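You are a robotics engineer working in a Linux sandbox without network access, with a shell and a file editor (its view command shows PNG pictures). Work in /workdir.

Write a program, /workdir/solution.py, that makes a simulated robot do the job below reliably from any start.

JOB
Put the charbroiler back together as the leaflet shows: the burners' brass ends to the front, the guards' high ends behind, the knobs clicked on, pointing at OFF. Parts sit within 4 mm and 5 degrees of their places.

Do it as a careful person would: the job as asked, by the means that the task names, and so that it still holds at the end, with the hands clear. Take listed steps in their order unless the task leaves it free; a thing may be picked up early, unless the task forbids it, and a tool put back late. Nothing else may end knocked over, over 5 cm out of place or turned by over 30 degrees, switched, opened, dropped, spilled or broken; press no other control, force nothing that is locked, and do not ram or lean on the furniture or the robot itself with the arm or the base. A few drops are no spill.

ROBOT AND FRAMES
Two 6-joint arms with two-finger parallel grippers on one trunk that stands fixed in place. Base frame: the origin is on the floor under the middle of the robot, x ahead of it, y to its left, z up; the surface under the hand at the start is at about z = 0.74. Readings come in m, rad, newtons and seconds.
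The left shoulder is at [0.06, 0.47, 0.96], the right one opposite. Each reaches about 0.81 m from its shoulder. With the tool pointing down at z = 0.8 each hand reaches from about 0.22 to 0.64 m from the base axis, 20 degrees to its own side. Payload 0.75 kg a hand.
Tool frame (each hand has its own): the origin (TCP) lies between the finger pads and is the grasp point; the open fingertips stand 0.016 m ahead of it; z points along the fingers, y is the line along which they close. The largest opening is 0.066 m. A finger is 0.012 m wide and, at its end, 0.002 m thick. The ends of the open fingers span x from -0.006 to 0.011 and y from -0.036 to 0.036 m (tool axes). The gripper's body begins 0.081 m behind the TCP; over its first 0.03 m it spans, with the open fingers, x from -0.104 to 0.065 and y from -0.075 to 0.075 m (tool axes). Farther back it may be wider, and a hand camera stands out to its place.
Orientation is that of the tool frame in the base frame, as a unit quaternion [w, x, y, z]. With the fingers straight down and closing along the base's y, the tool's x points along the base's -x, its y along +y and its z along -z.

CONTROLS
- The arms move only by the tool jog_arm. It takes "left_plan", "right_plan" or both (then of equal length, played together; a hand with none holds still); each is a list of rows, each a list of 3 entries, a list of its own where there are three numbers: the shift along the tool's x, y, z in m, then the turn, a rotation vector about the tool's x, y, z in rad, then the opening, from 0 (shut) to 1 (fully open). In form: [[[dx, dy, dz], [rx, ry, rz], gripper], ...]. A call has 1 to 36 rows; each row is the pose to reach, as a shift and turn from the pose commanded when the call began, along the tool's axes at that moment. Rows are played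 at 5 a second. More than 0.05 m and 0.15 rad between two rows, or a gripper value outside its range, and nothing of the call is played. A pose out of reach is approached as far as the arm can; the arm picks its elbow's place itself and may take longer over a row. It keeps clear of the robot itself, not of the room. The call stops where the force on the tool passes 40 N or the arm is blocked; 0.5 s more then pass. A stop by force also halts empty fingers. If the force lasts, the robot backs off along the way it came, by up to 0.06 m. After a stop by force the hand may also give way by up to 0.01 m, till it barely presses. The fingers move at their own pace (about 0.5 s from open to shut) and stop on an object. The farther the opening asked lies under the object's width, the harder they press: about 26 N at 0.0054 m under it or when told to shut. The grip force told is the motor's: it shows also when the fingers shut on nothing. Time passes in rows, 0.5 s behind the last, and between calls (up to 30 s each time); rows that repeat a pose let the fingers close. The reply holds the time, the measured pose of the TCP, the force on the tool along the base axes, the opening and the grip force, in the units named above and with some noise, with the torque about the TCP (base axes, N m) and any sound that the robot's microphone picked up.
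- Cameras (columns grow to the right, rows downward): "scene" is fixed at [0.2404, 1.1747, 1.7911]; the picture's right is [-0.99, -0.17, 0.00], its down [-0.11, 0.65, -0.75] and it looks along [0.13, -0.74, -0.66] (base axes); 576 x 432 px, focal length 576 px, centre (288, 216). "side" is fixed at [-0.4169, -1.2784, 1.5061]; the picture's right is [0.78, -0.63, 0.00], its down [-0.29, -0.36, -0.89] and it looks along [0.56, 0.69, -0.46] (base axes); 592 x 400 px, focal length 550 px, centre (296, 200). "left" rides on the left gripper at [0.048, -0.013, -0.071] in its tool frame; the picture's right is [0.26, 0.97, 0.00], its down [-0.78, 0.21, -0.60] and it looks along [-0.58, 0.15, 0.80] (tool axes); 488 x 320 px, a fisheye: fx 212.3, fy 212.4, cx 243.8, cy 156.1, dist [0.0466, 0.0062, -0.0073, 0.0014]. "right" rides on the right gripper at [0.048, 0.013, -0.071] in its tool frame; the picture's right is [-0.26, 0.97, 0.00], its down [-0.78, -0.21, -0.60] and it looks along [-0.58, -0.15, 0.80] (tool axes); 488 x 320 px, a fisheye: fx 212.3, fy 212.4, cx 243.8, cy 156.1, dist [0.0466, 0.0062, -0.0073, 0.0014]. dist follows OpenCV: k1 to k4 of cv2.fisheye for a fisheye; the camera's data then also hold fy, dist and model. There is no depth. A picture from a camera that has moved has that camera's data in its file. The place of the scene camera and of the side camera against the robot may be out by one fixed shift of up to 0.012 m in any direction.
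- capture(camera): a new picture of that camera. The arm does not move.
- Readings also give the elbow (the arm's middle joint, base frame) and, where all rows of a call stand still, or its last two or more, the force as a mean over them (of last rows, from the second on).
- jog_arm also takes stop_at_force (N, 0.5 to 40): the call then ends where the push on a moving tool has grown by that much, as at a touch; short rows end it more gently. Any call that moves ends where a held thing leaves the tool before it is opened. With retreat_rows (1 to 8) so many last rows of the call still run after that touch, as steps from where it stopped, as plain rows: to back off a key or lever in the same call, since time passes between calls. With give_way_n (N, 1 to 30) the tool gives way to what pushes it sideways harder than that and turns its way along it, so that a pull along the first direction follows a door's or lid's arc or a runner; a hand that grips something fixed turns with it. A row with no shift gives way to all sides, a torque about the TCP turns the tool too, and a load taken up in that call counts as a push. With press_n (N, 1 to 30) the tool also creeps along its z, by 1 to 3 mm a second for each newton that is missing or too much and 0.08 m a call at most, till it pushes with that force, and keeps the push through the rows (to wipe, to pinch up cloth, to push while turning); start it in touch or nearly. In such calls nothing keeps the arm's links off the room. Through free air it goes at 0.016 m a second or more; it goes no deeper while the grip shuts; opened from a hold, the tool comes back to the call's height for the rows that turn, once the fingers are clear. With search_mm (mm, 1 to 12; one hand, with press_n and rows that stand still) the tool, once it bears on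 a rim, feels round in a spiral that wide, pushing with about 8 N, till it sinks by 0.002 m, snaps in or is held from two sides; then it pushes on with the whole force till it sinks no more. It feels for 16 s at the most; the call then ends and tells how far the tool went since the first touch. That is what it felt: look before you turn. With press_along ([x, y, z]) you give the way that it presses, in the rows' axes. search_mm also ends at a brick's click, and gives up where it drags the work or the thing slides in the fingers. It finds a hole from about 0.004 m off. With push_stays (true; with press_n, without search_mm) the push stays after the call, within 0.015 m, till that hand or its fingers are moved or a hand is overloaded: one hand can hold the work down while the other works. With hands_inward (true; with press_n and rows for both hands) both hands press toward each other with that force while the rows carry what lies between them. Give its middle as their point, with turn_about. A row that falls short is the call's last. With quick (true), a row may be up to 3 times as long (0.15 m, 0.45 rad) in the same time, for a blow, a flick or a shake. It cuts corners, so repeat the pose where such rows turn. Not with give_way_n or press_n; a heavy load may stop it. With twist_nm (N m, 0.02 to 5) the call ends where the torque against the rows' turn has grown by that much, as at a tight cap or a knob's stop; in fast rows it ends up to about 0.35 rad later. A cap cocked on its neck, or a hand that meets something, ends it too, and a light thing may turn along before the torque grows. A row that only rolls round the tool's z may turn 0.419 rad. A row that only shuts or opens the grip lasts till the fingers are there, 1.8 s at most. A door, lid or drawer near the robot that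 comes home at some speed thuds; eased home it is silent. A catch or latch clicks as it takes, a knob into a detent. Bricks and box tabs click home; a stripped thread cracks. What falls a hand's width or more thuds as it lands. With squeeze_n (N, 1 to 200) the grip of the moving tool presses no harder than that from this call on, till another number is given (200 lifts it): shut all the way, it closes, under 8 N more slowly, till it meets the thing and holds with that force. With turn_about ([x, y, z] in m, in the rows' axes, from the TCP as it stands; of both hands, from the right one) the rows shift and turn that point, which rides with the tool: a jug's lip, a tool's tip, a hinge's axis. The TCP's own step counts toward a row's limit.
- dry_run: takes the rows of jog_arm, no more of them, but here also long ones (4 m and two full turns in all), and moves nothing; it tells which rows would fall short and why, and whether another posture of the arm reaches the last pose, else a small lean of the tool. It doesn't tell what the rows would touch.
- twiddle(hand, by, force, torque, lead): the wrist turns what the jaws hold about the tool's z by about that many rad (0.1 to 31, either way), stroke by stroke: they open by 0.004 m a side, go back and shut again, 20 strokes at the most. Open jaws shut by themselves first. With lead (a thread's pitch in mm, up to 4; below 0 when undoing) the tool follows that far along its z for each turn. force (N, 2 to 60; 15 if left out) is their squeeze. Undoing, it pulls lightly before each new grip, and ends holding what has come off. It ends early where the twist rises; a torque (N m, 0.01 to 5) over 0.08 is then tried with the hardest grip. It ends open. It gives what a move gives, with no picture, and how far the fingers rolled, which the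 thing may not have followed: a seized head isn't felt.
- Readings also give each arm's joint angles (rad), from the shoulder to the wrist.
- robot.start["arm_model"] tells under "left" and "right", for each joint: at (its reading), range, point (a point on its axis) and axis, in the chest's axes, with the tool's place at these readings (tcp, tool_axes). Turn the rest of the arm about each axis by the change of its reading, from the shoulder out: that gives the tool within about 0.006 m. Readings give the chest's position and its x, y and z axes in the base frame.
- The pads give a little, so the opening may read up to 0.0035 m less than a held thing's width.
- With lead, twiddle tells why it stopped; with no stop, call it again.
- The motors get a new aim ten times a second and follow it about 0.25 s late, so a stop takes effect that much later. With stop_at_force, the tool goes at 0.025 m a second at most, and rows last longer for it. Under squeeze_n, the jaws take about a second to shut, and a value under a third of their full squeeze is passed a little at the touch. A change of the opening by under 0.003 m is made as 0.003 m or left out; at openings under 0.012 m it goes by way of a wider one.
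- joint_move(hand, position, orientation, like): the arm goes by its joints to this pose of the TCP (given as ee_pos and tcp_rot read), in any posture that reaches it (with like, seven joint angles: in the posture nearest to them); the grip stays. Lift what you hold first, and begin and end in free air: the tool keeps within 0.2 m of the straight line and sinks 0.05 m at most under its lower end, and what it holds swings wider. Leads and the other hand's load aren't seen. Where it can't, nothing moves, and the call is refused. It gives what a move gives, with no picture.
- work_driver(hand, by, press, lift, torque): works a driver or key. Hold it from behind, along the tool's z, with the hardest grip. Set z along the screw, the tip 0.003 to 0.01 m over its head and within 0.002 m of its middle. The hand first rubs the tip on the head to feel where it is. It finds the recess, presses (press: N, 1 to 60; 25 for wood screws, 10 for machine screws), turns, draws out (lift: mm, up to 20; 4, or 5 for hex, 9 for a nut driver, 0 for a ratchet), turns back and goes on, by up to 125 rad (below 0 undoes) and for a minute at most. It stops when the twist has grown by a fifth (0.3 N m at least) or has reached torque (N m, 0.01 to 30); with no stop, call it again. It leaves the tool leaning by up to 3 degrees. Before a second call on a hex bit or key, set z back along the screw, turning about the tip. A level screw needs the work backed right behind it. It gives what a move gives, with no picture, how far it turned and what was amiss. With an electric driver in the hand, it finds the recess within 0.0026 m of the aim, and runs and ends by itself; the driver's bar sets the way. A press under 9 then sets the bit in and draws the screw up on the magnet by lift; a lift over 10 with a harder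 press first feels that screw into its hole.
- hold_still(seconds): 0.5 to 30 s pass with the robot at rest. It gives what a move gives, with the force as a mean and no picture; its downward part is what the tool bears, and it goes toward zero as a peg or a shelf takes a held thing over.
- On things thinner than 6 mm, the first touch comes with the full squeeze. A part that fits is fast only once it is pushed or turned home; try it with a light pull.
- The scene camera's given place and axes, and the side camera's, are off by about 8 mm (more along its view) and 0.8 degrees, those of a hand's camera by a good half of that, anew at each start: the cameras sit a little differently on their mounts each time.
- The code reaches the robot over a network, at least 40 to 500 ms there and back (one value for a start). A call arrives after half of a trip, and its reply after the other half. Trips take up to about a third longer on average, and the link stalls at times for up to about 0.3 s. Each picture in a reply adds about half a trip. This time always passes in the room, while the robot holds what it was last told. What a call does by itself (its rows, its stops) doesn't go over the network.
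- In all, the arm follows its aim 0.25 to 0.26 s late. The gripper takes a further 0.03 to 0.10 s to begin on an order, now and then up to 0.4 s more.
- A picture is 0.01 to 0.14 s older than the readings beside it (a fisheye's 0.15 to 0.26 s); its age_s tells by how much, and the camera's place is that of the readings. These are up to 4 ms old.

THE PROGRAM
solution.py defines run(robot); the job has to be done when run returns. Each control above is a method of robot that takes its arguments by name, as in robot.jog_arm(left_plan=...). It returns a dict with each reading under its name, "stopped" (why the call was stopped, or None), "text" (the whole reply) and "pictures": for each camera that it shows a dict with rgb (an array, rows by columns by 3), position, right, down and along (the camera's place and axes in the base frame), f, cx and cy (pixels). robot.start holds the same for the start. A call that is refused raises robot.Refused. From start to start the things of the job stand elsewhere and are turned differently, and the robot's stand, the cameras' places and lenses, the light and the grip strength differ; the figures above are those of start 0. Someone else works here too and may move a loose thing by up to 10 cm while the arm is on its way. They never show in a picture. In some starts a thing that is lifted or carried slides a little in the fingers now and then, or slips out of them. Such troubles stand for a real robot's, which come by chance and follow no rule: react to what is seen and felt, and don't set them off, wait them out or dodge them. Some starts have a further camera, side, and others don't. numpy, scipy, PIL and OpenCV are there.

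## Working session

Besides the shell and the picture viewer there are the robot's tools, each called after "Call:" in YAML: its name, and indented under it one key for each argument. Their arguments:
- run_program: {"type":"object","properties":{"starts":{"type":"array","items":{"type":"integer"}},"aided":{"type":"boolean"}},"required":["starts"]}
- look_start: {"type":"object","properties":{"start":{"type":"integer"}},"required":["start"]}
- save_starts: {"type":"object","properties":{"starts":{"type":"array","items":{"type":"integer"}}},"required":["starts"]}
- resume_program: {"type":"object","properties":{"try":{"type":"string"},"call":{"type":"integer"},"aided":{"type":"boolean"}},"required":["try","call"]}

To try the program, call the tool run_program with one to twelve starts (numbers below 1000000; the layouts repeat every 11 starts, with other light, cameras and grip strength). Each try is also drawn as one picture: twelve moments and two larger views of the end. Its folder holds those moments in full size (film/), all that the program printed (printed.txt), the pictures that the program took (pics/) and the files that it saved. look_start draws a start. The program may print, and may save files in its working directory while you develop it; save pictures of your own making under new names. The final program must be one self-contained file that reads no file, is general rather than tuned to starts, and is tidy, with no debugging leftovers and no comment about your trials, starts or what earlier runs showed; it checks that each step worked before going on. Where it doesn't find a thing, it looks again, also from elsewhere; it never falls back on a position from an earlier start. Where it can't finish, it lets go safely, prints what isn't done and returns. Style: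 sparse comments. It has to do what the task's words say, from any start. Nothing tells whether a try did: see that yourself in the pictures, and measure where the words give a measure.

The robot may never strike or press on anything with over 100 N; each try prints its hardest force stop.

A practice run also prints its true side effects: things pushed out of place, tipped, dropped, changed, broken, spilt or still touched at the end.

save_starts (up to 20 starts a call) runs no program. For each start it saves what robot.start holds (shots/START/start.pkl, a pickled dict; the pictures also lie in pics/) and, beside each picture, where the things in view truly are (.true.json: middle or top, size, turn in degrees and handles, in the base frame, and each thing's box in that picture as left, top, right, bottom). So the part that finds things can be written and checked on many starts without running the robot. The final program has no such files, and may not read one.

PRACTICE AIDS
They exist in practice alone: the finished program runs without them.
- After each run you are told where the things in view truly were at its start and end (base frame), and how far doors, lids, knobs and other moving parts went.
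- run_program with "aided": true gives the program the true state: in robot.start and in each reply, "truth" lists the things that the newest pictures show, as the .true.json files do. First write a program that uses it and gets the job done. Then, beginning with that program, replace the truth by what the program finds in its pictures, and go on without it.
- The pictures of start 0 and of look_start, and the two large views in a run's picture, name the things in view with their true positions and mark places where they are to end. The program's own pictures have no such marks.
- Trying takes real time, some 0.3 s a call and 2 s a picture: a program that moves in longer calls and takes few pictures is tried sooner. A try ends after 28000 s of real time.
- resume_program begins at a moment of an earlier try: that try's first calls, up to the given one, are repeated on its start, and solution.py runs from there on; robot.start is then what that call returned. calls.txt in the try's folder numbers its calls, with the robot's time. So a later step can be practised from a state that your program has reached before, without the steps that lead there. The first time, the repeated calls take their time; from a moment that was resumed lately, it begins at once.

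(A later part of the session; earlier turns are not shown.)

```bash
cd /workdir; ls; ls src dev runs; wc -l src/*.py dev/dbg.py
```

```text
arm1.py
ba0.pkl
ba0.py
ba1.pkl
ba1.py
ba2.pkl
ba2.py
ba3.pkl
ba3.py
build.sh
cal.pkl
cam.py
dev
fba.pkl
fba.py
gen1.py
gen2.py
lag.py
mont.py
o1.txt
o2.txt
off.py
pics
runs
scan.py
shots
solution.py
src
start0
t.py
t1.py
t10.py
t11.py
t12.py
t13.py
t14.py
t15.py
t16.py
t17.py
t2.py
t3.py
t4.py
t5.py
t6.py
t7.py
t8.py
t9.py
view
zoom.py
dev:
dbg.py
e1.py
e2.py
e3.py
e4.py
e5.py
e6.py
e7.py
e8.py
finger_p.py
shapes_p.py
xkin.py
xlib.py

runs:
002_start1
003_start0
004_start0
005_start0
008_start1
009_start0
010_start2
010_start3
011_start10
011_start11
011_start12
011_start4
011_start5
011_start6
011_start7
011_start8
011_start9
012_start10
013_start5
014_start14
014_start16
015_start5
016_start5

src:
a_geom.py
b_shapes.py
c_vision.py
d_search.py
e_arm.py
f_bench.py
g_plan.py
h_job.py
  172 src/a_geom.py
  158 src/b_shapes.py
  215 src/c_vision.py
  101 src/d_search.py
  264 src/e_arm.py
  222 src/f_bench.py
  262 src/g_plan.py
  173 src/h_job.py
  115 dev/dbg.py
 1682 total
```

```bash
cd /workdir; cat src/a_*.py src/b_shapes.py
```

```text
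"""Reassembles the charbroiler: burners, radiants, grates, guards, trough, knobs."""
import heapq
import itertools

import cv2
import numpy as np
from scipy.ndimage import gaussian_filter1d
from scipy.spatial import ConvexHull
from scipy.spatial.transform import Rotation

MM = 0.001
DEG = np.pi / 180
TABLE = 0.74
HANDS = ('left', 'right')
UP = np.array([0, 0, 1.0])
DOWN = np.diag([-1.0, 1.0, -1.0])
norm = np.linalg.norm


# ---------------------------------------------------------------- rigid motions

def rot(v):
    return cv2.Rodrigues(np.asarray(v, float))[0]


def rx(a):
    c, s = np.cos(a), np.sin(a)
    return np.array([[1, 0, 0], [0, c, -s], [0, s, c]])


def ry(a):
    c, s = np.cos(a), np.sin(a)
    return np.array([[c, 0, s], [0, 1, 0], [-s, 0, c]])


def rz(a):
    c, s = np.cos(a), np.sin(a)
    return np.array([[c, -s, 0], [s, c, 0], [0, 0, 1]])


def frame(p=(0, 0, 0), R=np.eye(3)):
    T = np.eye(4)
    T[:3, :3], T[:3, 3] = R, p
    return T


def inv(T):
    return frame(-T[:3, :3].T @ T[:3, 3], T[:3, :3].T)


def flat(x, y, yaw, z=TABLE):
    return frame((x, y, z), rz(yaw))


def shifted(T, d):
    return frame(T[:3, 3] + d, T[:3, :3])


def twist(d):
    return frame(d[:3], rot(d[3:]))


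def untwist(T):
    return np.r_[T[:3, 3], Rotation.from_matrix(T[:3, :3]).as_rotvec()]


def adjoint(T):
    R, (x, y, z) = T[:3, :3], T[:3, 3]
    return np.block([[R, np.array([[0, -z, y], [z, 0, -x], [-y, x, 0]]) @ R], [np.zeros((3, 3)), R]])


def carry(T, P):
    return P @ T[:3, :3].T + T[:3, 3]


def unit(v):
    return v / np.maximum(norm(v, axis=-1, keepdims=True), 1e-12)


def yaw_of(T):
    return np.arctan2(T[1, 0], T[0, 0])


def wrap(a):
    return (a + np.pi) % (2 * np.pi) - np.pi


def spread(shift, turn):
    """Covariance of a twist from standard deviations in mm and degrees."""
    return np.diag(np.r_[np.broadcast_to(shift, 3) * MM, np.broadcast_to(turn, 3) * DEG] ** 2)


# ---------------------------------------------------------------- solid models (given in mm)

def box(x0, x1, y0, y1, z0, z1):
    return np.array(list(itertools.product((x0, x1), (y0, y1), (z0, z1))), float)


def prism(axis, a, b, outline):
    return np.array([np.insert(np.array(p, float), axis, c) for c in (a, b) for p in outline])


def circle(u, v, r, n=20):
    return [(u + r * np.cos(a), v + r * np.sin(a)) for a in (np.arange(n) + 0.5) * 2 * np.pi / n]


class Shape:
    """Convex solids, each with a tone, and points along the edges that a picture may show."""
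    CREASE, HOLLOW, ROUND, MARK = range(4)

    def __init__(self, solids, marks=(), step=2 * MM, outline_only=False):
        self.outline_only = outline_only
        self.corners = np.vstack([v for v, _ in solids] + [m[0] for m in marks]) * MM
        self.low, self.high = self.corners.min(0), self.corners.max(0)
        self.bounds = np.array([[v.min(0), v.max(0)] for v, _ in solids]) * MM
        self.tones = [tone for _, tone in solids]
        planes, edges, first = [], [], 0
        for v, tone in solids:
            hull = ConvexHull(v * MM)
            eq = hull.equations
            planes.append(eq[np.unique(eq.round(4) + 0.0, axis=0, return_index=True)[1]])
            for f, others in enumerate(hull.neighbors):
                for g in others[others > f]:
                    bend = eq[f, :3] @ eq[g, :3]
                    if bend < 0.999:
                        a, b = np.intersect1d(hull.simplices[f], hull.simplices[g]) + first
                        edges.append((a, b, eq[f, :3], eq[g, :3], self.ROUND if bend > 0.9 else self.CREASE, tone))
            first += len(v)
        for v, tone in marks:
            for k in range(len(v)):
                out = unit(np.cross(v[(k + 1) % len(v)] - v[k], (0, 0, 1)))
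                edges.append((first + k, first + (k + 1) % len(v), out, np.array([0, 0, 1.]), self.MARK, tone))
            first += len(v)
        self.planes = np.vstack(planes)
        self.starts = np.cumsum([0] + [len(p) for p in planes[:-1]])
        a, b, n1, n2, kind, tone = (np.array(c) for c in zip(*edges))
        count = np.maximum(norm(self.corners[b] - self.corners[a], axis=1) // step, 1).astype(int)
        e = np.repeat(np.arange(len(a)), count)
        share = np.concatenate([(np.arange(n) + 0.5) / n for n in count])
        P = self.corners[a[e]] + share[:, None] * (self.corners[b[e]] - self.corners[a[e]])
        out, side = unit(n1 + n2)[e], unit(n1 - n2)[e]
        beyond, one, two = (self.depth(P + 0.4 * MM * d) < 0 for d in (out, side, -side))
        kind = kind[e]
        mark, hollow = kind == self.MARK, beyond & (one != two) & (kind == self.CREASE)
        keep = mark | hollow | ~(beyond | one | two) | ((kind == self.ROUND) & ~beyond)
        kind[hollow] = self.HOLLOW
        out = np.where(hollow[:, None], np.where(one[:, None], -side, side), out)
        self.edge, self.share, self.ends = e[keep], share[keep], (a[e][keep], b[e][keep])
        self.P, self.out, self.kind, self.tone = P[keep], out[keep], kind[keep], tone[e][keep]
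        self.n1, self.n2 = n1[e][keep], n2[e][keep]
        self.T = unit(self.corners[self.ends[1]] - self.corners[self.ends[0]])

    def depth(self, P):
        """How far points lie outside the nearest face plane; below zero inside."""
        return np.maximum.reduceat(P @ self.planes[:, :3].T + self.planes[:, 3], self.starts, 1).min(1)

    def distance(self, P):
        gap = np.maximum(self.bounds[:, 0] - P[:, None], P[:, None] - self.bounds[:, 1])
        boxed = np.where((gap > 0).any(2), norm(np.maximum(gap, 0), axis=2), -1)
        faced = np.maximum.reduceat(P @ self.planes[:, :3].T + self.planes[:, 3], self.starts, 1)
        return np.maximum(boxed, faced).min(1)

    def crossed(self, P, eye):
        """Whether the sight line through each point meets a solid before it, and behind it."""
        height = (P @ self.planes[:, :3].T + self.planes[:, 3]).astype(np.float32)
        rate = ((eye - P) @ self.planes[:, :3].T).astype(np.float32)
        rate[np.abs(rate) < 1e-9] = 1e-9
        t = -height / rate
        enter = np.maximum.reduceat(np.where(rate < 0, t, -np.inf), self.starts, 1)
        leave = np.minimum.reduceat(np.where(rate > 0, t, np.inf), self.starts, 1)
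        hit = enter < leave
        return (hit & (leave > 0) & (enter < 1)).any(1), (hit & (leave <= 0)).any(1)


# ---------------------------------------------------------------- the charbroiler, its parts and the hand
# The body's frame lies on the table under the firebox with x to the back. A part's frame lies
# under its middle, with x along it (to the back when it is in place).

PITCH, INNER, OUTER, LEDGE, STEM, WALL_TOP = 100.5, 151.2, 166.4, 79.5, -232.2, 157.7
STEPS = ((85.5, 49.3), (101.8, 81.6), (113.0, 115.5), (123.9, 127.6), (135.2, 0))
SIDES, ROWS = (-1, 1), (-PITCH, 0, PITCH)


def body_shape():
    under, end, plate, panel = 12.3, 135.2, -140.9, -191.2
    solids = [box(-85.5, 85.5, -INNER, INNER, under, 29.8), box(end, 136.5, -172.7, 172.7, under, 229.8),
              box(plate, -end, -OUTER, OUTER, under, 99.8), box(panel, plate, -OUTER, OUTER, under, 59.7),
              box(-260.8, panel, -OUTER, OUTER, under, LEDGE)]
    for s in SIDES:
        solids += [box(-end, end, s * INNER, s * OUTER, under, WALL_TOP),
                   box(panel, plate, s * 102.5, s * OUTER, 59.7, LEDGE),
                   box(plate, -end, s * INNER, s * OUTER, 99.8, 169.8)]
        solids += [box(s * x, s * far, -INNER, INNER, under, z) for (x, z), (far, _) in zip(STEPS, STEPS[1:])]
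        for y, t in itertools.product(ROWS, SIDES):
            solids += [box(s * 86.4, s * 101.8, y + t * 13.7, y + t * 21.2, 49.3, 59.7),
                       box(s * 103.5, s * 113.0, y + t * 27.8, y + t * 35.4, 81.6, 88.1)]
    solids += [prism(2, LEDGE, 90.3, circle(STEM, y, 3.5, 16)) for y in ROWS]
    return Shape([(v, 'steel') for v in solids])


def patch(x0, x1, y, z):
    return np.array([(x0, -y, z), (x1, -y, z), (x1, y, z), (x0, y, z)])


def burner_shape():
    solids = [(box(-100, -50.8, -11.4, 11.4, 0, 23), 'brass'), (box(80.5, 100.2, -11.6, 11.6, 0, 23.1), 'iron'),
              (prism(0, -50.8, 80.5, circle(0, 12, 11.9)), 'iron')]
    ports = [(patch(x - 1.4, x + 1.4, 1.4, 24), 'white') for x in range(-40, 69, 9)]
    return Shape(solids, [(patch(-88.7, -64.3, 6, 23), 'iron')] + ports)


def radiant_shape():
    return Shape([(prism(0, -111, 111, [(0, 26.9), (-26.1, 11.4), (-26.1, 0), (26.1, 0), (26.1, 11.4)]), 'copper')])


def grate_shape():
    bar = np.array([(9.8, 1.8), (20.3, 1.8), (20.3, 20.6), (18.5, 23.5), (11.6, 23.5), (9.8, 20.6)])
    solids = [prism(0, -122, 122, bar * (s, 1)) for s in SIDES] + [box(-4, 4, -9.8, 9.8, 1.2, 8)]
    return Shape([(v, 'iron') for v in solids + [box(s * 110.9, s * 122, -28.8, 28.8, 0, 10) for s in SIDES]])


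def guard_shape():
    end = 133.5
    solids = [box(-end, end, s * 12, s * 10.5, 0, 13.9) for s in SIDES] + [box(-end, end, -12, 12, 13.9, 15.4)]
    solids += [prism(1, -1.1, 1.1, [(-end, 15.4), (end, 15.4), (end, 82.2), (28.9, 82.2), (-end, 34.7)])]
    return Shape([(v, 'steel') for v in solids])


def trough_shape():
    rims = ((19.8, 0), (21.0, 40.2))
    solids = [prism(0, -97.7, 97.7, [(s * (w - k), z) for k in (0, 1) for w, z in rims]) for s in SIDES]
    solids += [prism(0, s * 97.7, s * 98.7, [(t * (w - 1), z) for t in SIDES for w, z in rims]) for s in SIDES]
    return Shape([(v, 'steel') for v in solids + [box(-97.7, 97.7, -18.8, 18.8, 0, 3)]])


def knob_shape():
    disc = np.array([(*p, z) for r, z in ((18.8, 0), (17.0, 14.9)) for p in circle(0, 0, r, 24)])
    return Shape([(disc, 'iron'), (box(-16.4, 16.4, -5.4, 5.4, 14.9, 30.6), 'iron')],
                 [(patch(1, 15.5, 1.6, 30.6), 'white')], step=MM)


def finger_solids(side, opening=0.0):
    """One finger in the tool's frame, in mm."""
    layers = ((15.0, -0.9, 9.0, 0.0, 2.1), (-40.0, -20.8, 19.8, 5.54, 26.4), (-57.5, -27.1, 19.8, 7.3, 28.0))
    wedge = np.array([(x, y, z) for z, x0, x1, y0, y1 in layers for x in (x0, x1) for y in (y0, y1)])
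    solids = wedge, prism(1, 7.8, 26.6, circle(18.1, -50.5, 9.8, 24)), box(-18.3, 22.5, 7.8, 28.5, -81, -57.5)
    return [((v + (0, opening / 2, 0)) * (1, side, 1), 'iron') for v in solids]


def thinned(P, cell):
    return P[np.unique(np.floor(P / cell).astype(int), axis=0, return_index=True)[1]]


def skin(x0, x1, y0, y1, z0, z1, step=12):
    """Points on the faces of a box, in metres."""
    axes = [np.linspace(a, b, int((b - a) / step) + 2) for a, b in ((x0, x1), (y0, y1), (z0, z1))]
    P = np.array(list(itertools.product(*axes)))
    return P[((P == (x0, y0, z0)) | (P == (x1, y1, z1))).any(1)] * MM


FULL_OPENING = 0.066
FINGERTIP = np.array([4, 0, 15]) * MM
OPEN_FINGERS = Shape(finger_solids(-1, 66) + finger_solids(1, 66), step=0.5 * MM, outline_only=True)
FINGER_EDGES = Shape(finger_solids(1)).P
FINGER_POINTS = thinned(FINGER_EDGES, 5 * MM)
PALM_POINTS = np.vstack([skin(-24, 20, -75, 75, -104, -75), skin(-106, -55, -23, 23, -140, -100, 18),
                         skin(38, 66, -24, 24, -92, -70, 18), skin(-38, 38, -38, 38, -200, -110, 30)])
RAIL_POINTS = np.array(list(itertools.product((-24, 20), (-75, -62, -50, 50, 62, 75), (-75,)))) * MM
BODY = body_shape()
BODY_BLOCKS = [skin(-261, -141, -167, 167, 0, 80, 40), skin(-141, 136, -167, 167, 0, 158, 40),
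               skin(135, 137, -173, 173, 0, 230, 40)]


def fingers_at(opening, points=FINGER_POINTS):
    return [(points + (0, opening / 2, 0)) * (1, s, 1) for s in SIDES]


def both_ways(values):
    return sorted({s * v for v in values for s in SIDES})


def grasps(width, tip, touch, middle=0, offsets=(0, 10, 20), aside=0, rolls=(0,), turn=0, cost=0.0):
    """Tool poses on a part, with the fingertips down to tip and the middle of their touch at touch."""
    found = []
    choices = both_ways(offsets), both_ways([aside]), both_ways(rolls), range(-40, 41, 8), (0, 180)
    for offset, y, roll, pitch, flip in itertools.product(*choices):
        R = rz((turn + flip) * DEG) @ rx(roll * DEG) @ ry(pitch * DEG) @ DOWN
        depth = (5 * abs(R[2, 0]) + (width / 2 + 2) * abs(R[2, 1]) + tip - touch) / R[2, 2]
        pose = frame(np.array([middle + offset, y, touch]) * MM - R @ (FINGERTIP - (0, 0, depth * MM)), R)
        found.append((pose, width * MM, cost + (offset / 16) ** 2 + (pitch / 40) ** 2 + (roll / 25) ** 2))
    return found


class Kind:
    """A sort of part. At the heights of its gates above the seat it enters a guide. It may be taken rolled by
    tilts, and let go askew (roll, sideways shift, height). At shelf it can wait on the body's ledge."""

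    def __init__(self, name, shape, weight, seats, gates, shelf, holds, reversible=False, tilts=(), askew=()):
        self.name, self.shape, self.weight, self.shelf = name, shape, weight, shelf * MM
        self.seats, self.gates = [frame(np.array(p) * MM, rz(yaw * DEG)) for *p, yaw in seats], np.array(gates) * MM
        self.turns = [frame(R=rz(a)) for a in ((0, np.pi) if reversible else (0,))]
        self.tilts = np.array(both_ways((0,) + tilts)) * DEG
        self.askew = np.array(sorted({(s * r, s * y, z) for r, y, z in ((0, 0, 0), *askew) for s in SIDES})) * (DEG, MM, MM)
        self.points = thinned(shape.P, 7 * MM)
        holds = [hold for hold in holds if shape.distance(carry(hold[0], PALM_POINTS)).min() > 6 * MM]
        self.grasps, self.widths, self.grasp_costs = (np.array(column) for column in zip(*holds))

    def ends(self, pose):
        return carry(pose, np.array([self.shape.low, self.shape.high]) * (1, 0, 0))

    def misfit(self, pose, wanted):
        """How far the two ends lie from where they are wanted, in the level axes of that place."""
        return (self.ends(pose) - self.ends(wanted)) @ rz(yaw_of(wanted))


BURNER = Kind('burner', burner_shape(), 2.0, [(0, y, 49.3, 0) for y in ROWS], (32.3, 10.4), -210,
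              grasps(23.6, 2.5, 12, rolls=(0, 7)) + grasps(23.6, 1, 12, rolls=(14, 20), cost=0.3),
              askew=[(0, 0, z) for z in (6, 12, 17, 22)])
RADIANT = Kind('radiant', radiant_shape(), 2.0, [(0, y, 81.6, 0) for y in ROWS], (33.9, 6.5), -196,
               grasps(52.2, 3, 7) + grasps(52.2, 5.5, 8.5, cost=1), True, (4, 7), [(r, 0, 0) for r in (4, 7, 10)])
GRATE = Kind('grate', grate_shape(), 3.0, [(0, y, 115.5, 0) for y in (-121, 121, -61, 61, 0)], (12.1,), -196,
             grasps(40.6, 9, 15) + grasps(10.5, 10.5, 16, aside=15, cost=1.5), True, (6, 11))
GUARD = Kind('guard', guard_shape(), 1.5, [(0, s * 158.8, WALL_TOP - 13.9, 0) for s in SIDES], (26, 13.9), -210,
             grasps(2.2, 55, 66, middle=12), tilts=(6, 12), askew=[(7, 1, 0)])
TROUGH = Kind('trough', trough_shape(), 1.5, [(-166, 0, 59.7, 90)], (19.8,), -204,
              grasps(41.8, 29, 35) + grasps(1.0, 26, 33, aside=20.3, cost=0.5), True, (6, 11, 16),
              ((6, 1, 0), (11, 2, 0), (17, 3, 0), (6, 1, 6)))
KNOB = Kind('knob', knob_shape(), 0.3, [(STEM, y, LEDGE, 0) for y in ROWS], (10.8,), -222,
            grasps(10.8, 18, 24, offsets=(0,)) + grasps(32.8, 18, 24, offsets=(0,), turn=90, cost=1.5))
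KINDS = BURNER, RADIANT, GRATE, GUARD, TROUGH, KNOB
```

```bash
cd /workdir; cat src/c_vision.py src/d_search.py
```

```text
# ---------------------------------------------------------------- fitting models to pictures

class Picture:
    def __init__(self, data):
        self.rgb = data['rgb'].astype(np.float32)
        self.grey = self.rgb.mean(2)
        self.focal = np.array([data['f'], data.get('fy', data['f'])])
        self.centre = np.array([data['cx'], data['cy']])
        self.dist = data['dist'] if data.get('model') == 'fisheye' else None
        axes = Rotation.from_matrix(np.array([data['right'], data['down'], data['along']]).T).as_matrix()
        self.pose = frame(data['position'], axes)
        self.free = np.zeros(self.grey.shape, np.uint8)
        self.free[2:-2, 2:-2] = 1
        if self.dist is not None:
            v, u = np.indices(self.grey.shape)
            self.free[np.hypot(u - self.centre[0], v - self.centre[1]) > 0.485 * self.grey.shape[1]] = 0
        fine = np.abs(self.grey - cv2.GaussianBlur(self.grey, (0, 0), 1.5))
        self.layers = None
        self.noise = 1.5 * np.median(fine[self.free > 0]) + 0.2

    def project(self, P):
        if self.dist is None:
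            return P[..., :2] / np.maximum(P[..., 2:], 1e-3) * self.focal + self.centre
        r = np.maximum(np.hypot(P[..., 0], P[..., 1]), 1e-9)
        a = np.minimum(np.arctan2(r, P[..., 2]), 1.5)
        k, a2 = self.dist, a * a
        scale = a * (1 + a2 * (k[0] + a2 * (k[1] + a2 * (k[2] + a2 * k[3])))) / r
        return P[..., :2] * scale[..., None] * self.focal + self.centre

    def tones(self):
        """Per pixel: log brightness, and how dark and how warm it is beside the pale table."""
        if self.layers is None:
            smooth = cv2.GaussianBlur(self.rgb, (0, 0), 0.7) + 4
            grey = smooth.mean(2)
            hue = (smooth[..., 0] - smooth[..., 2]) / grey
            seen = self.free > 0
            pale = np.percentile(grey[seen], 70)
            neutral = np.median(hue[seen & (grey > pale)])
            dark = np.clip((0.6 - grey / pale) / 0.25, 0, 1)
            warm = np.clip((hue - neutral - 0.08) / 0.15, 0, 1) * np.clip((grey / pale - 0.2) / 0.1, 0, 1)
            warm = np.maximum(warm, np.clip((grey - 240) / 12, 0, 1))
            self.layers = np.dstack([np.log(grey), dark * (1 - warm), warm]).astype(np.float32)
        return self.layers

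    def hide(self, P, margin):
        """Takes what lies behind points (in the camera's frame) out of the picture."""
        outline = cv2.convexHull(np.clip(self.project(P), -2000, 2000).astype(np.int32))
        cv2.fillConvexPoly(self.free, outline, 0)
        cv2.polylines(self.free, [outline], True, 0, 2 * margin)

    def read(self, layer, uv):
        grid = uv.reshape(-1, uv.shape[-2], 2).astype(np.float32)
        values = cv2.remap(layer, grid, None, cv2.INTER_LINEAR, borderMode=cv2.BORDER_REPLICATE)
        return values.reshape(uv.shape[:-1] + layer.shape[2:])

    def shows(self, uv):
        u, v = np.clip(np.rint(uv), 0, np.array(self.free.shape[::-1]) - 1).astype(int).reshape(-1, 2).T
        return self.free[v, u].reshape(uv.shape[:-1]) > 0


class Edges:
    """The edges of a shape that a picture should show at pose T (shape to camera)."""

    def __init__(self, pic, shape, T, others=(), backlit=False, spacing=3.0):
        self.pic, self.shape = pic, shape
        eye = inv(T)[:3, 3]
        uv = pic.project(carry(T, shape.P))
        sight = eye - shape.P
        one, two = (shape.n1 * sight).sum(1) > 0, (shape.n2 * sight).sum(1) > 0
        facing = np.select([shape.kind == shape.ROUND, shape.kind == shape.MARK], [one != two, two], one | two)
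        i = np.flatnonzero(facing & pic.shows(uv))
        cells = np.c_[shape.edge[i], uv[i] // spacing].astype(np.int64) @ (1 << 24, 1 << 12, 1)
        i = i[np.sort(np.unique(cells, return_index=True)[1])]
        lifted = shape.P[i] + shape.out[i] * 0.4 * MM
        hidden, backed = shape.crossed(lifted, eye) if len(i) else (np.zeros(0, bool),) * 2
        for other, pose in others:
            if len(i):
                into = inv(pose) @ T
                before, behind = other.crossed(carry(into, lifted), inv(pose)[:3, 3])
                hidden, backed = hidden | before, backed | behind
        rim = (one != two)[i] & ~backed & np.isin(shape.kind[i], (shape.CREASE, shape.ROUND))
        keep = ~hidden & (rim | (not shape.outline_only))
        self.index, self.rim = i[keep], rim[keep]
        i = self.index
        kind, tone = shape.kind[i], shape.tone[i]
        self.sign = np.where(kind == shape.MARK, np.where(tone == 'white', -1, 1), self.rim & (tone == 'iron') & backlit)
        self.outward = np.where((kind == shape.MARK)[:, None], shape.n1[i], shape.out[i])
        self.edge = np.unique(shape.edge[i], return_inverse=True)[1]
        self.place(T)

    def __len__(self):
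        return len(self.index)

    def place(self, T):
        P, R = self.shape.P[self.index], T[:3, :3]
        X = carry(T, P)
        self.uv = self.pic.project(X)
        slope = (self.pic.project(X[:, None] + 1e-5 * R.T) - self.uv[:, None]) / 1e-5
        self.along = unit(np.einsum('nk,nkc->nc', self.shape.T[self.index], slope))
        across = self.along[:, ::-1] * (1, -1)
        flip = np.einsum('nk,nkc,nc->n', self.outward, slope, across) < 0
        self.across = np.where(flip[:, None], -across, across)
        g = np.einsum('nkc,nc->nk', slope, self.across)
        self.J = np.c_[g, np.cross(P, g)]

    def evidence(self, reach, step):
        """Edge strength across each point, for offsets from -reach to reach pixels."""
        pad = int(round(3 / step))
        offsets = np.arange(-int(reach / step) - pad, int(reach / step) + pad + 1) * step
        line = self.uv[:, None] + self.across[:, None] * offsets[:, None]
        band = line[:, None] + self.along[:, None, None] * np.arange(-3, 3.1, 1.5)[:, None, None]
        values = self.pic.read(self.pic.rgb, band).mean(1)
        first = gaussian_filter1d(values, 0.8 / step, axis=1, order=1) / step
        second = gaussian_filter1d(values - values.mean(1, keepdims=True), 1.0 / step, axis=1, order=2) / step ** 2
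        strength = np.sqrt((first ** 2 + 1.5 * second ** 2).mean(2))
        signed = np.maximum(first.mean(2) * self.sign[:, None], 0)
        level = gaussian_filter1d(values.mean(2), 2 / step, axis=1)
        floor = 0.35 * self.pic.noise + 0.008 * level
        strength = np.where(self.sign[:, None] != 0, signed, strength)
        floor = np.where(self.sign[:, None] != 0, floor + 0.04 * level, floor)
        inner = slice(pad, -pad)
        return offsets[inner], strength[:, inner], floor[:, inner], self.pic.shows(line)[:, inner]

    def match(self, window):
        """Offset of the likeliest edge near each point, and how clear it is (0 to 1)."""
        d, s, floor, shown = self.evidence(2.5 * window + 0.5, 0.5)
        peak = (s[:, 1:-1] >= s[:, :-2]) & (s[:, 1:-1] > s[:, 2:]) & shown[:, 1:-1]
        clear = (s ** 2 / (s ** 2 + 4 * floor ** 2))[:, 1:-1] * peak
        k = (clear * np.sqrt(s[:, 1:-1]) * np.exp(-0.5 * (d[1:-1] / window) ** 2)).argmax(1)
        n = np.arange(len(k))
        a, b, c = s[n, k], s[n, k + 1], s[n, k + 2]
        return d[k + 1] + np.clip(0.25 * (c - a) / np.maximum(2 * b - a - c, 1e-6), -0.25, 0.25), clear[n, k]

    def weights(self, offset, clear, window):
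        """Inverse variances; the points of one edge share its error."""
        w = clear / (1 + (offset / window) ** 2) ** 2
        bias = 0.25 ** 2 + (0.2 * MM * norm(self.J[:, :3], axis=1)) ** 2
        return w / (0.7 ** 2 + np.bincount(self.edge, clear)[self.edge] * bias / 2)

    def search(self, cov, rng, tries):
        """Twists within the covariance that lay the edges best on those of the picture."""
        root = np.linalg.cholesky(cov + 1e-14 * np.eye(6))
        A = self.J @ root
        reach = int(np.clip(3 * np.percentile(norm(A, axis=1), 80), 5, 45))
        _, s, floor, shown = self.evidence(reach, 1.0)
        table = s ** 2 / (s ** 2 + 9 * floor ** 2) * np.clip(s / gaussian_filter1d(s + 1e-3, 2.5, axis=1), 0, 1.6)
        table = (table - gaussian_filter1d(table, 6, axis=1)) * shown
        weight = 1 / np.sqrt(1 + np.bincount(self.edge)[self.edge] / 8)
        table = np.pad(table * weight[:, None], ((0, 0), (1, 1))).astype(np.float32)
        pick = rng.permutation(len(A))[:400]
        A, table = A[pick].astype(np.float32), table[pick]
        rows = np.arange(len(A)) * table.shape[1]
        gain = 60 / weight[pick].sum()
        sharp = A.T @ A / len(A)
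        z = (rng.standard_normal((tries, 6)) * 1.2).astype(np.float32)
        z[0] = 0
        for blur, keep in ((2.5, 60), (1.6, 40), (1.0, 20), (0.6, 10), (0.6, 10)):
            soft = gaussian_filter1d(table, blur, axis=1).ravel() * max(blur, 1)
            columns = np.clip(z @ A.T + (reach + 1.5), 0, 2 * reach + 2).astype(np.int32)
            score = gain * soft[columns + rows].sum(1) - 0.5 * (z ** 2).sum(1)
            order = np.argsort(-score)
            best = []
            while len(order) and len(best) < keep:
                best.append(z[order[0]])
                gap = z[order] - best[-1]
                order = order[((gap @ sharp) * gap).sum(1) > (0.8 * blur) ** 2]
            best = np.array(best)
            jitter = np.linalg.cholesky(np.linalg.inv(sharp / (0.45 * blur) ** 2 + 2 * np.eye(6)))
            z = np.vstack([best] * 60)
            z[len(best):] += rng.standard_normal((len(z) - len(best), 6)) @ jitter.T
        return best @ root.T


class Fit:
    """Pose of a shape in the camera's frame, from a guess with a covariance in the shape's own axes."""

    def __init__(self, pic, shape, guess, cov, others=(), backlit=False, tries=3000, runs=2):
        self.pose, self.cov, self.info = guess, cov, np.zeros((6, 6))
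        self.count = self.support = self.rim_support = 0
        self.surprise, self.merit = 0.0, -np.inf
        self.pull = np.zeros(6)
        edges = Edges(pic, shape, guess, others, backlit)
        if len(edges) < 12:
            return
        starts = edges.search(cov, np.random.default_rng(0), tries)[:runs] if tries else np.zeros((1, 6))
        prior = np.linalg.inv(cov + 1e-14 * np.eye(6))
        for start in starts:
            T = guess @ twist(start)
            edges = Edges(pic, shape, T, others, backlit)
            if len(edges) < 12:
                continue
            for window in (2.0, 1.4, 1.0, 1.0):
                offset, clear = edges.match(window)
                away = untwist(inv(guess) @ T)
                step = np.zeros(6)
                for _ in range(4):
                    w = edges.weights(offset - edges.J @ step, clear, window)
                    info = edges.J.T @ (edges.J * w[:, None])
                    step = np.linalg.solve(info + prior, edges.J.T @ (w * offset) - prior @ away)
                T = T @ twist(step)
                left = offset - edges.J @ step
                edges.place(T)
            away = untwist(inv(guess) @ T)
            hit = clear * np.exp(-0.5 * (left / 0.8) ** 2)
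            share = 1 / np.sqrt(1 + np.bincount(edges.edge)[edges.edge] / 8)
            support = hit @ share / share.sum()
            merit = 80 * support - 0.5 * away @ prior @ away
            if merit > self.merit:
                self.pose, self.info, self.cov = T, info, np.linalg.inv(info + prior)
                self.count, self.support, self.merit = len(edges), support, merit
                self.rim_support = hit[edges.rim].mean() if edges.rim.any() else 0
                self.surprise, self.pull = away @ prior @ away, prior @ away
                self.edges, self.hit = edges, hit


# ---------------------------------------------------------------- searching the table

class Overhead:
    """Pictures laid onto level planes, where edges at a plane's height agree from all views."""

    def __init__(self, views, x, y, cell=2 * MM):
        self.views, self.cell, self.levels = views, cell, {}
        self.x, self.y = np.arange(*x, cell), np.arange(*y, cell)
        self.grid = np.stack(np.meshgrid(self.x, self.y, [0.0], indexing='ij'), -1)[:, :, 0].astype(np.float32)
        self.open = np.ones(self.grid.shape[:2], np.uint8)

    def keep_to_table(self):
        _, _, dark, warm = self.level(TABLE)
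        pale = cv2.morphologyEx((dark + warm < 0.3).astype(np.uint8), cv2.MORPH_OPEN, np.ones((5, 5), np.uint8))
        outlines = cv2.findContours(pale, cv2.RETR_EXTERNAL, cv2.CHAIN_APPROX_SIMPLE)[0]
        top = cv2.fillConvexPoly(0 * self.open, cv2.convexHull(max(outlines, key=cv2.contourArea)), 1)
        self.open &= cv2.erode(top, np.ones((5, 5), np.uint8))

    def blank(self, P):
        cells = np.rint((P[:, 1::-1] - (self.y[0], self.x[0])) / self.cell).astype(np.int32)
        cv2.fillConvexPoly(self.open, cv2.convexHull(cells), 0)
        cv2.polylines(self.open, [cv2.convexHull(cells)], True, 0, 3)

    def level(self, z):
        """Edge direction (doubled angle, two layers), darkness and warmth of colour at a height."""
        key = int(round(z / (1.5 * self.cell)))
        if key not in self.levels:
            total, count = np.zeros((4,) + self.grid.shape[:2], np.float32), 1e-3
            for pic, camera in self.views:
                X = carry(inv(camera).astype(np.float32), self.grid + np.float32([0, 0, key * 1.5 * self.cell]))
                uv = pic.project(X)
                seen = cv2.erode(pic.shows(uv).astype(np.uint8), np.ones((3, 3), np.uint8)) * (X[..., 2] > 0)
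                weight = (seen / (1 + (norm(X, axis=2) / pic.focal[0] / self.cell) ** 3)).astype(np.float32)
                grey, dark, warm = np.moveaxis(pic.read(pic.tones(), uv), 2, 0)
                gx, gy = np.gradient(grey)
                layers = [gx * gx - gy * gy, 2 * gx * gy, gx * gx + gy * gy]
                a, b, power = (cv2.GaussianBlur(v, (0, 0), 0.7) for v in layers)
                scale = power + 0.012 ** 2 + 0.3 * cv2.GaussianBlur(power, (0, 0), 2)
                total += np.array([a / scale, b / scale, dark, warm]) * weight
                count = count + weight
            self.levels[key] = total / (count + 0.1)
        return self.levels[key]

    def scores(self, pattern, yaw, base):
        total = np.zeros(self.grid.shape[:2], np.float32)
        rows, columns = total.shape
        layers = {}
        for (x, y, z), angle, layer, weight in pattern:
            level = self.level(base + z)
            key = id(level), angle, layer
            if key not in layers:
                turn = np.float32(2 * (angle + yaw))
                layers[key] = self.open * (level[layer] if layer else level[0] * np.cos(turn) + level[1] * np.sin(turn))
            i, j = np.rint((rz(yaw) @ (x, y, 0))[:2] / self.cell).astype(int)
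            if abs(i) < rows and abs(j) < columns:
                total[max(-i, 0):rows - max(i, 0), max(-j, 0):columns - max(j, 0)] += (
                    weight * layers[key][max(i, 0):rows + min(i, 0), max(j, 0):columns + min(j, 0)])
        return total

    def find(self, shape, yaws, count, base=TABLE):
        """The likeliest level poses of a shape, best first."""
        pattern, found = top_pattern(shape), []
        for yaw in yaws:
            score = self.scores(pattern, yaw, base)
            peaks = np.flatnonzero(score == cv2.dilate(score, np.ones((9, 9), np.uint8)))
            for k in peaks[np.argsort(-score.flat[peaks])[:count]]:
                found.append((score.flat[k], flat(*self.grid.reshape(-1, 3)[k, :2], yaw, base)))
        ends, best = np.array([shape.low, shape.high]) * (1, 0, 0), []
        for score, T in sorted(found, key=lambda f: -f[0]):
            if all(norm(carry(T, ends) - carry(other, ends), axis=1).max() > 0.022 for _, other in best):
                best.append((score, T))
            if len(best) == count:
                break
        return best


def top_pattern(shape):
    """What marks a shape from above: (point, direction across the edge, layer, weight)."""
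    rng = np.random.default_rng(0)
    P = shape.P + shape.out * 0.4 * MM
    open_above = ~shape.crossed(P, np.array([0.01, 0.01, 5.0]))[0]
    level = (np.abs(shape.T[:, 2]) < 0.5) & open_above & (shape.kind != shape.ROUND)
    across = np.round(np.arctan2(shape.T[:, 0], -shape.T[:, 1]) % np.pi, 2)
    pattern = []
    for ends, share in ((False, 0.7), (True, 0.3)):
        i = np.flatnonzero(level & ((np.abs(shape.T[:, 1]) > 0.7) == ends))
        i = rng.permutation(i)[:int(110 * share)]
        pattern += [(shape.P[k], across[k], 0, share / len(i)) for k in i]
    middle = min(shape.high[2] / 2, 0.012)
    spots = rng.uniform(shape.low - 0.014, shape.high + 0.014, (4000, 3))
    spots[:, 2] = middle
    inside = np.maximum.reduceat(spots @ shape.planes[:, :3].T + shape.planes[:, 3], shape.starts, 1) < -2 * MM
    beside = spots[np.abs(shape.distance(spots) - 0.011) < 0.003][:24]
    for layer, tones in ((2, ('iron',)), (3, ('brass', 'copper'))):
        within = spots[inside[:, np.isin(shape.tones, tones)].any(1)][:24]
        if len(within):
            pattern += [(p, 0, layer, 0.6 / len(within)) for p in within]
            pattern += [(p, 0, layer, -0.5 / len(beside)) for p in beside]
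    return pattern
```

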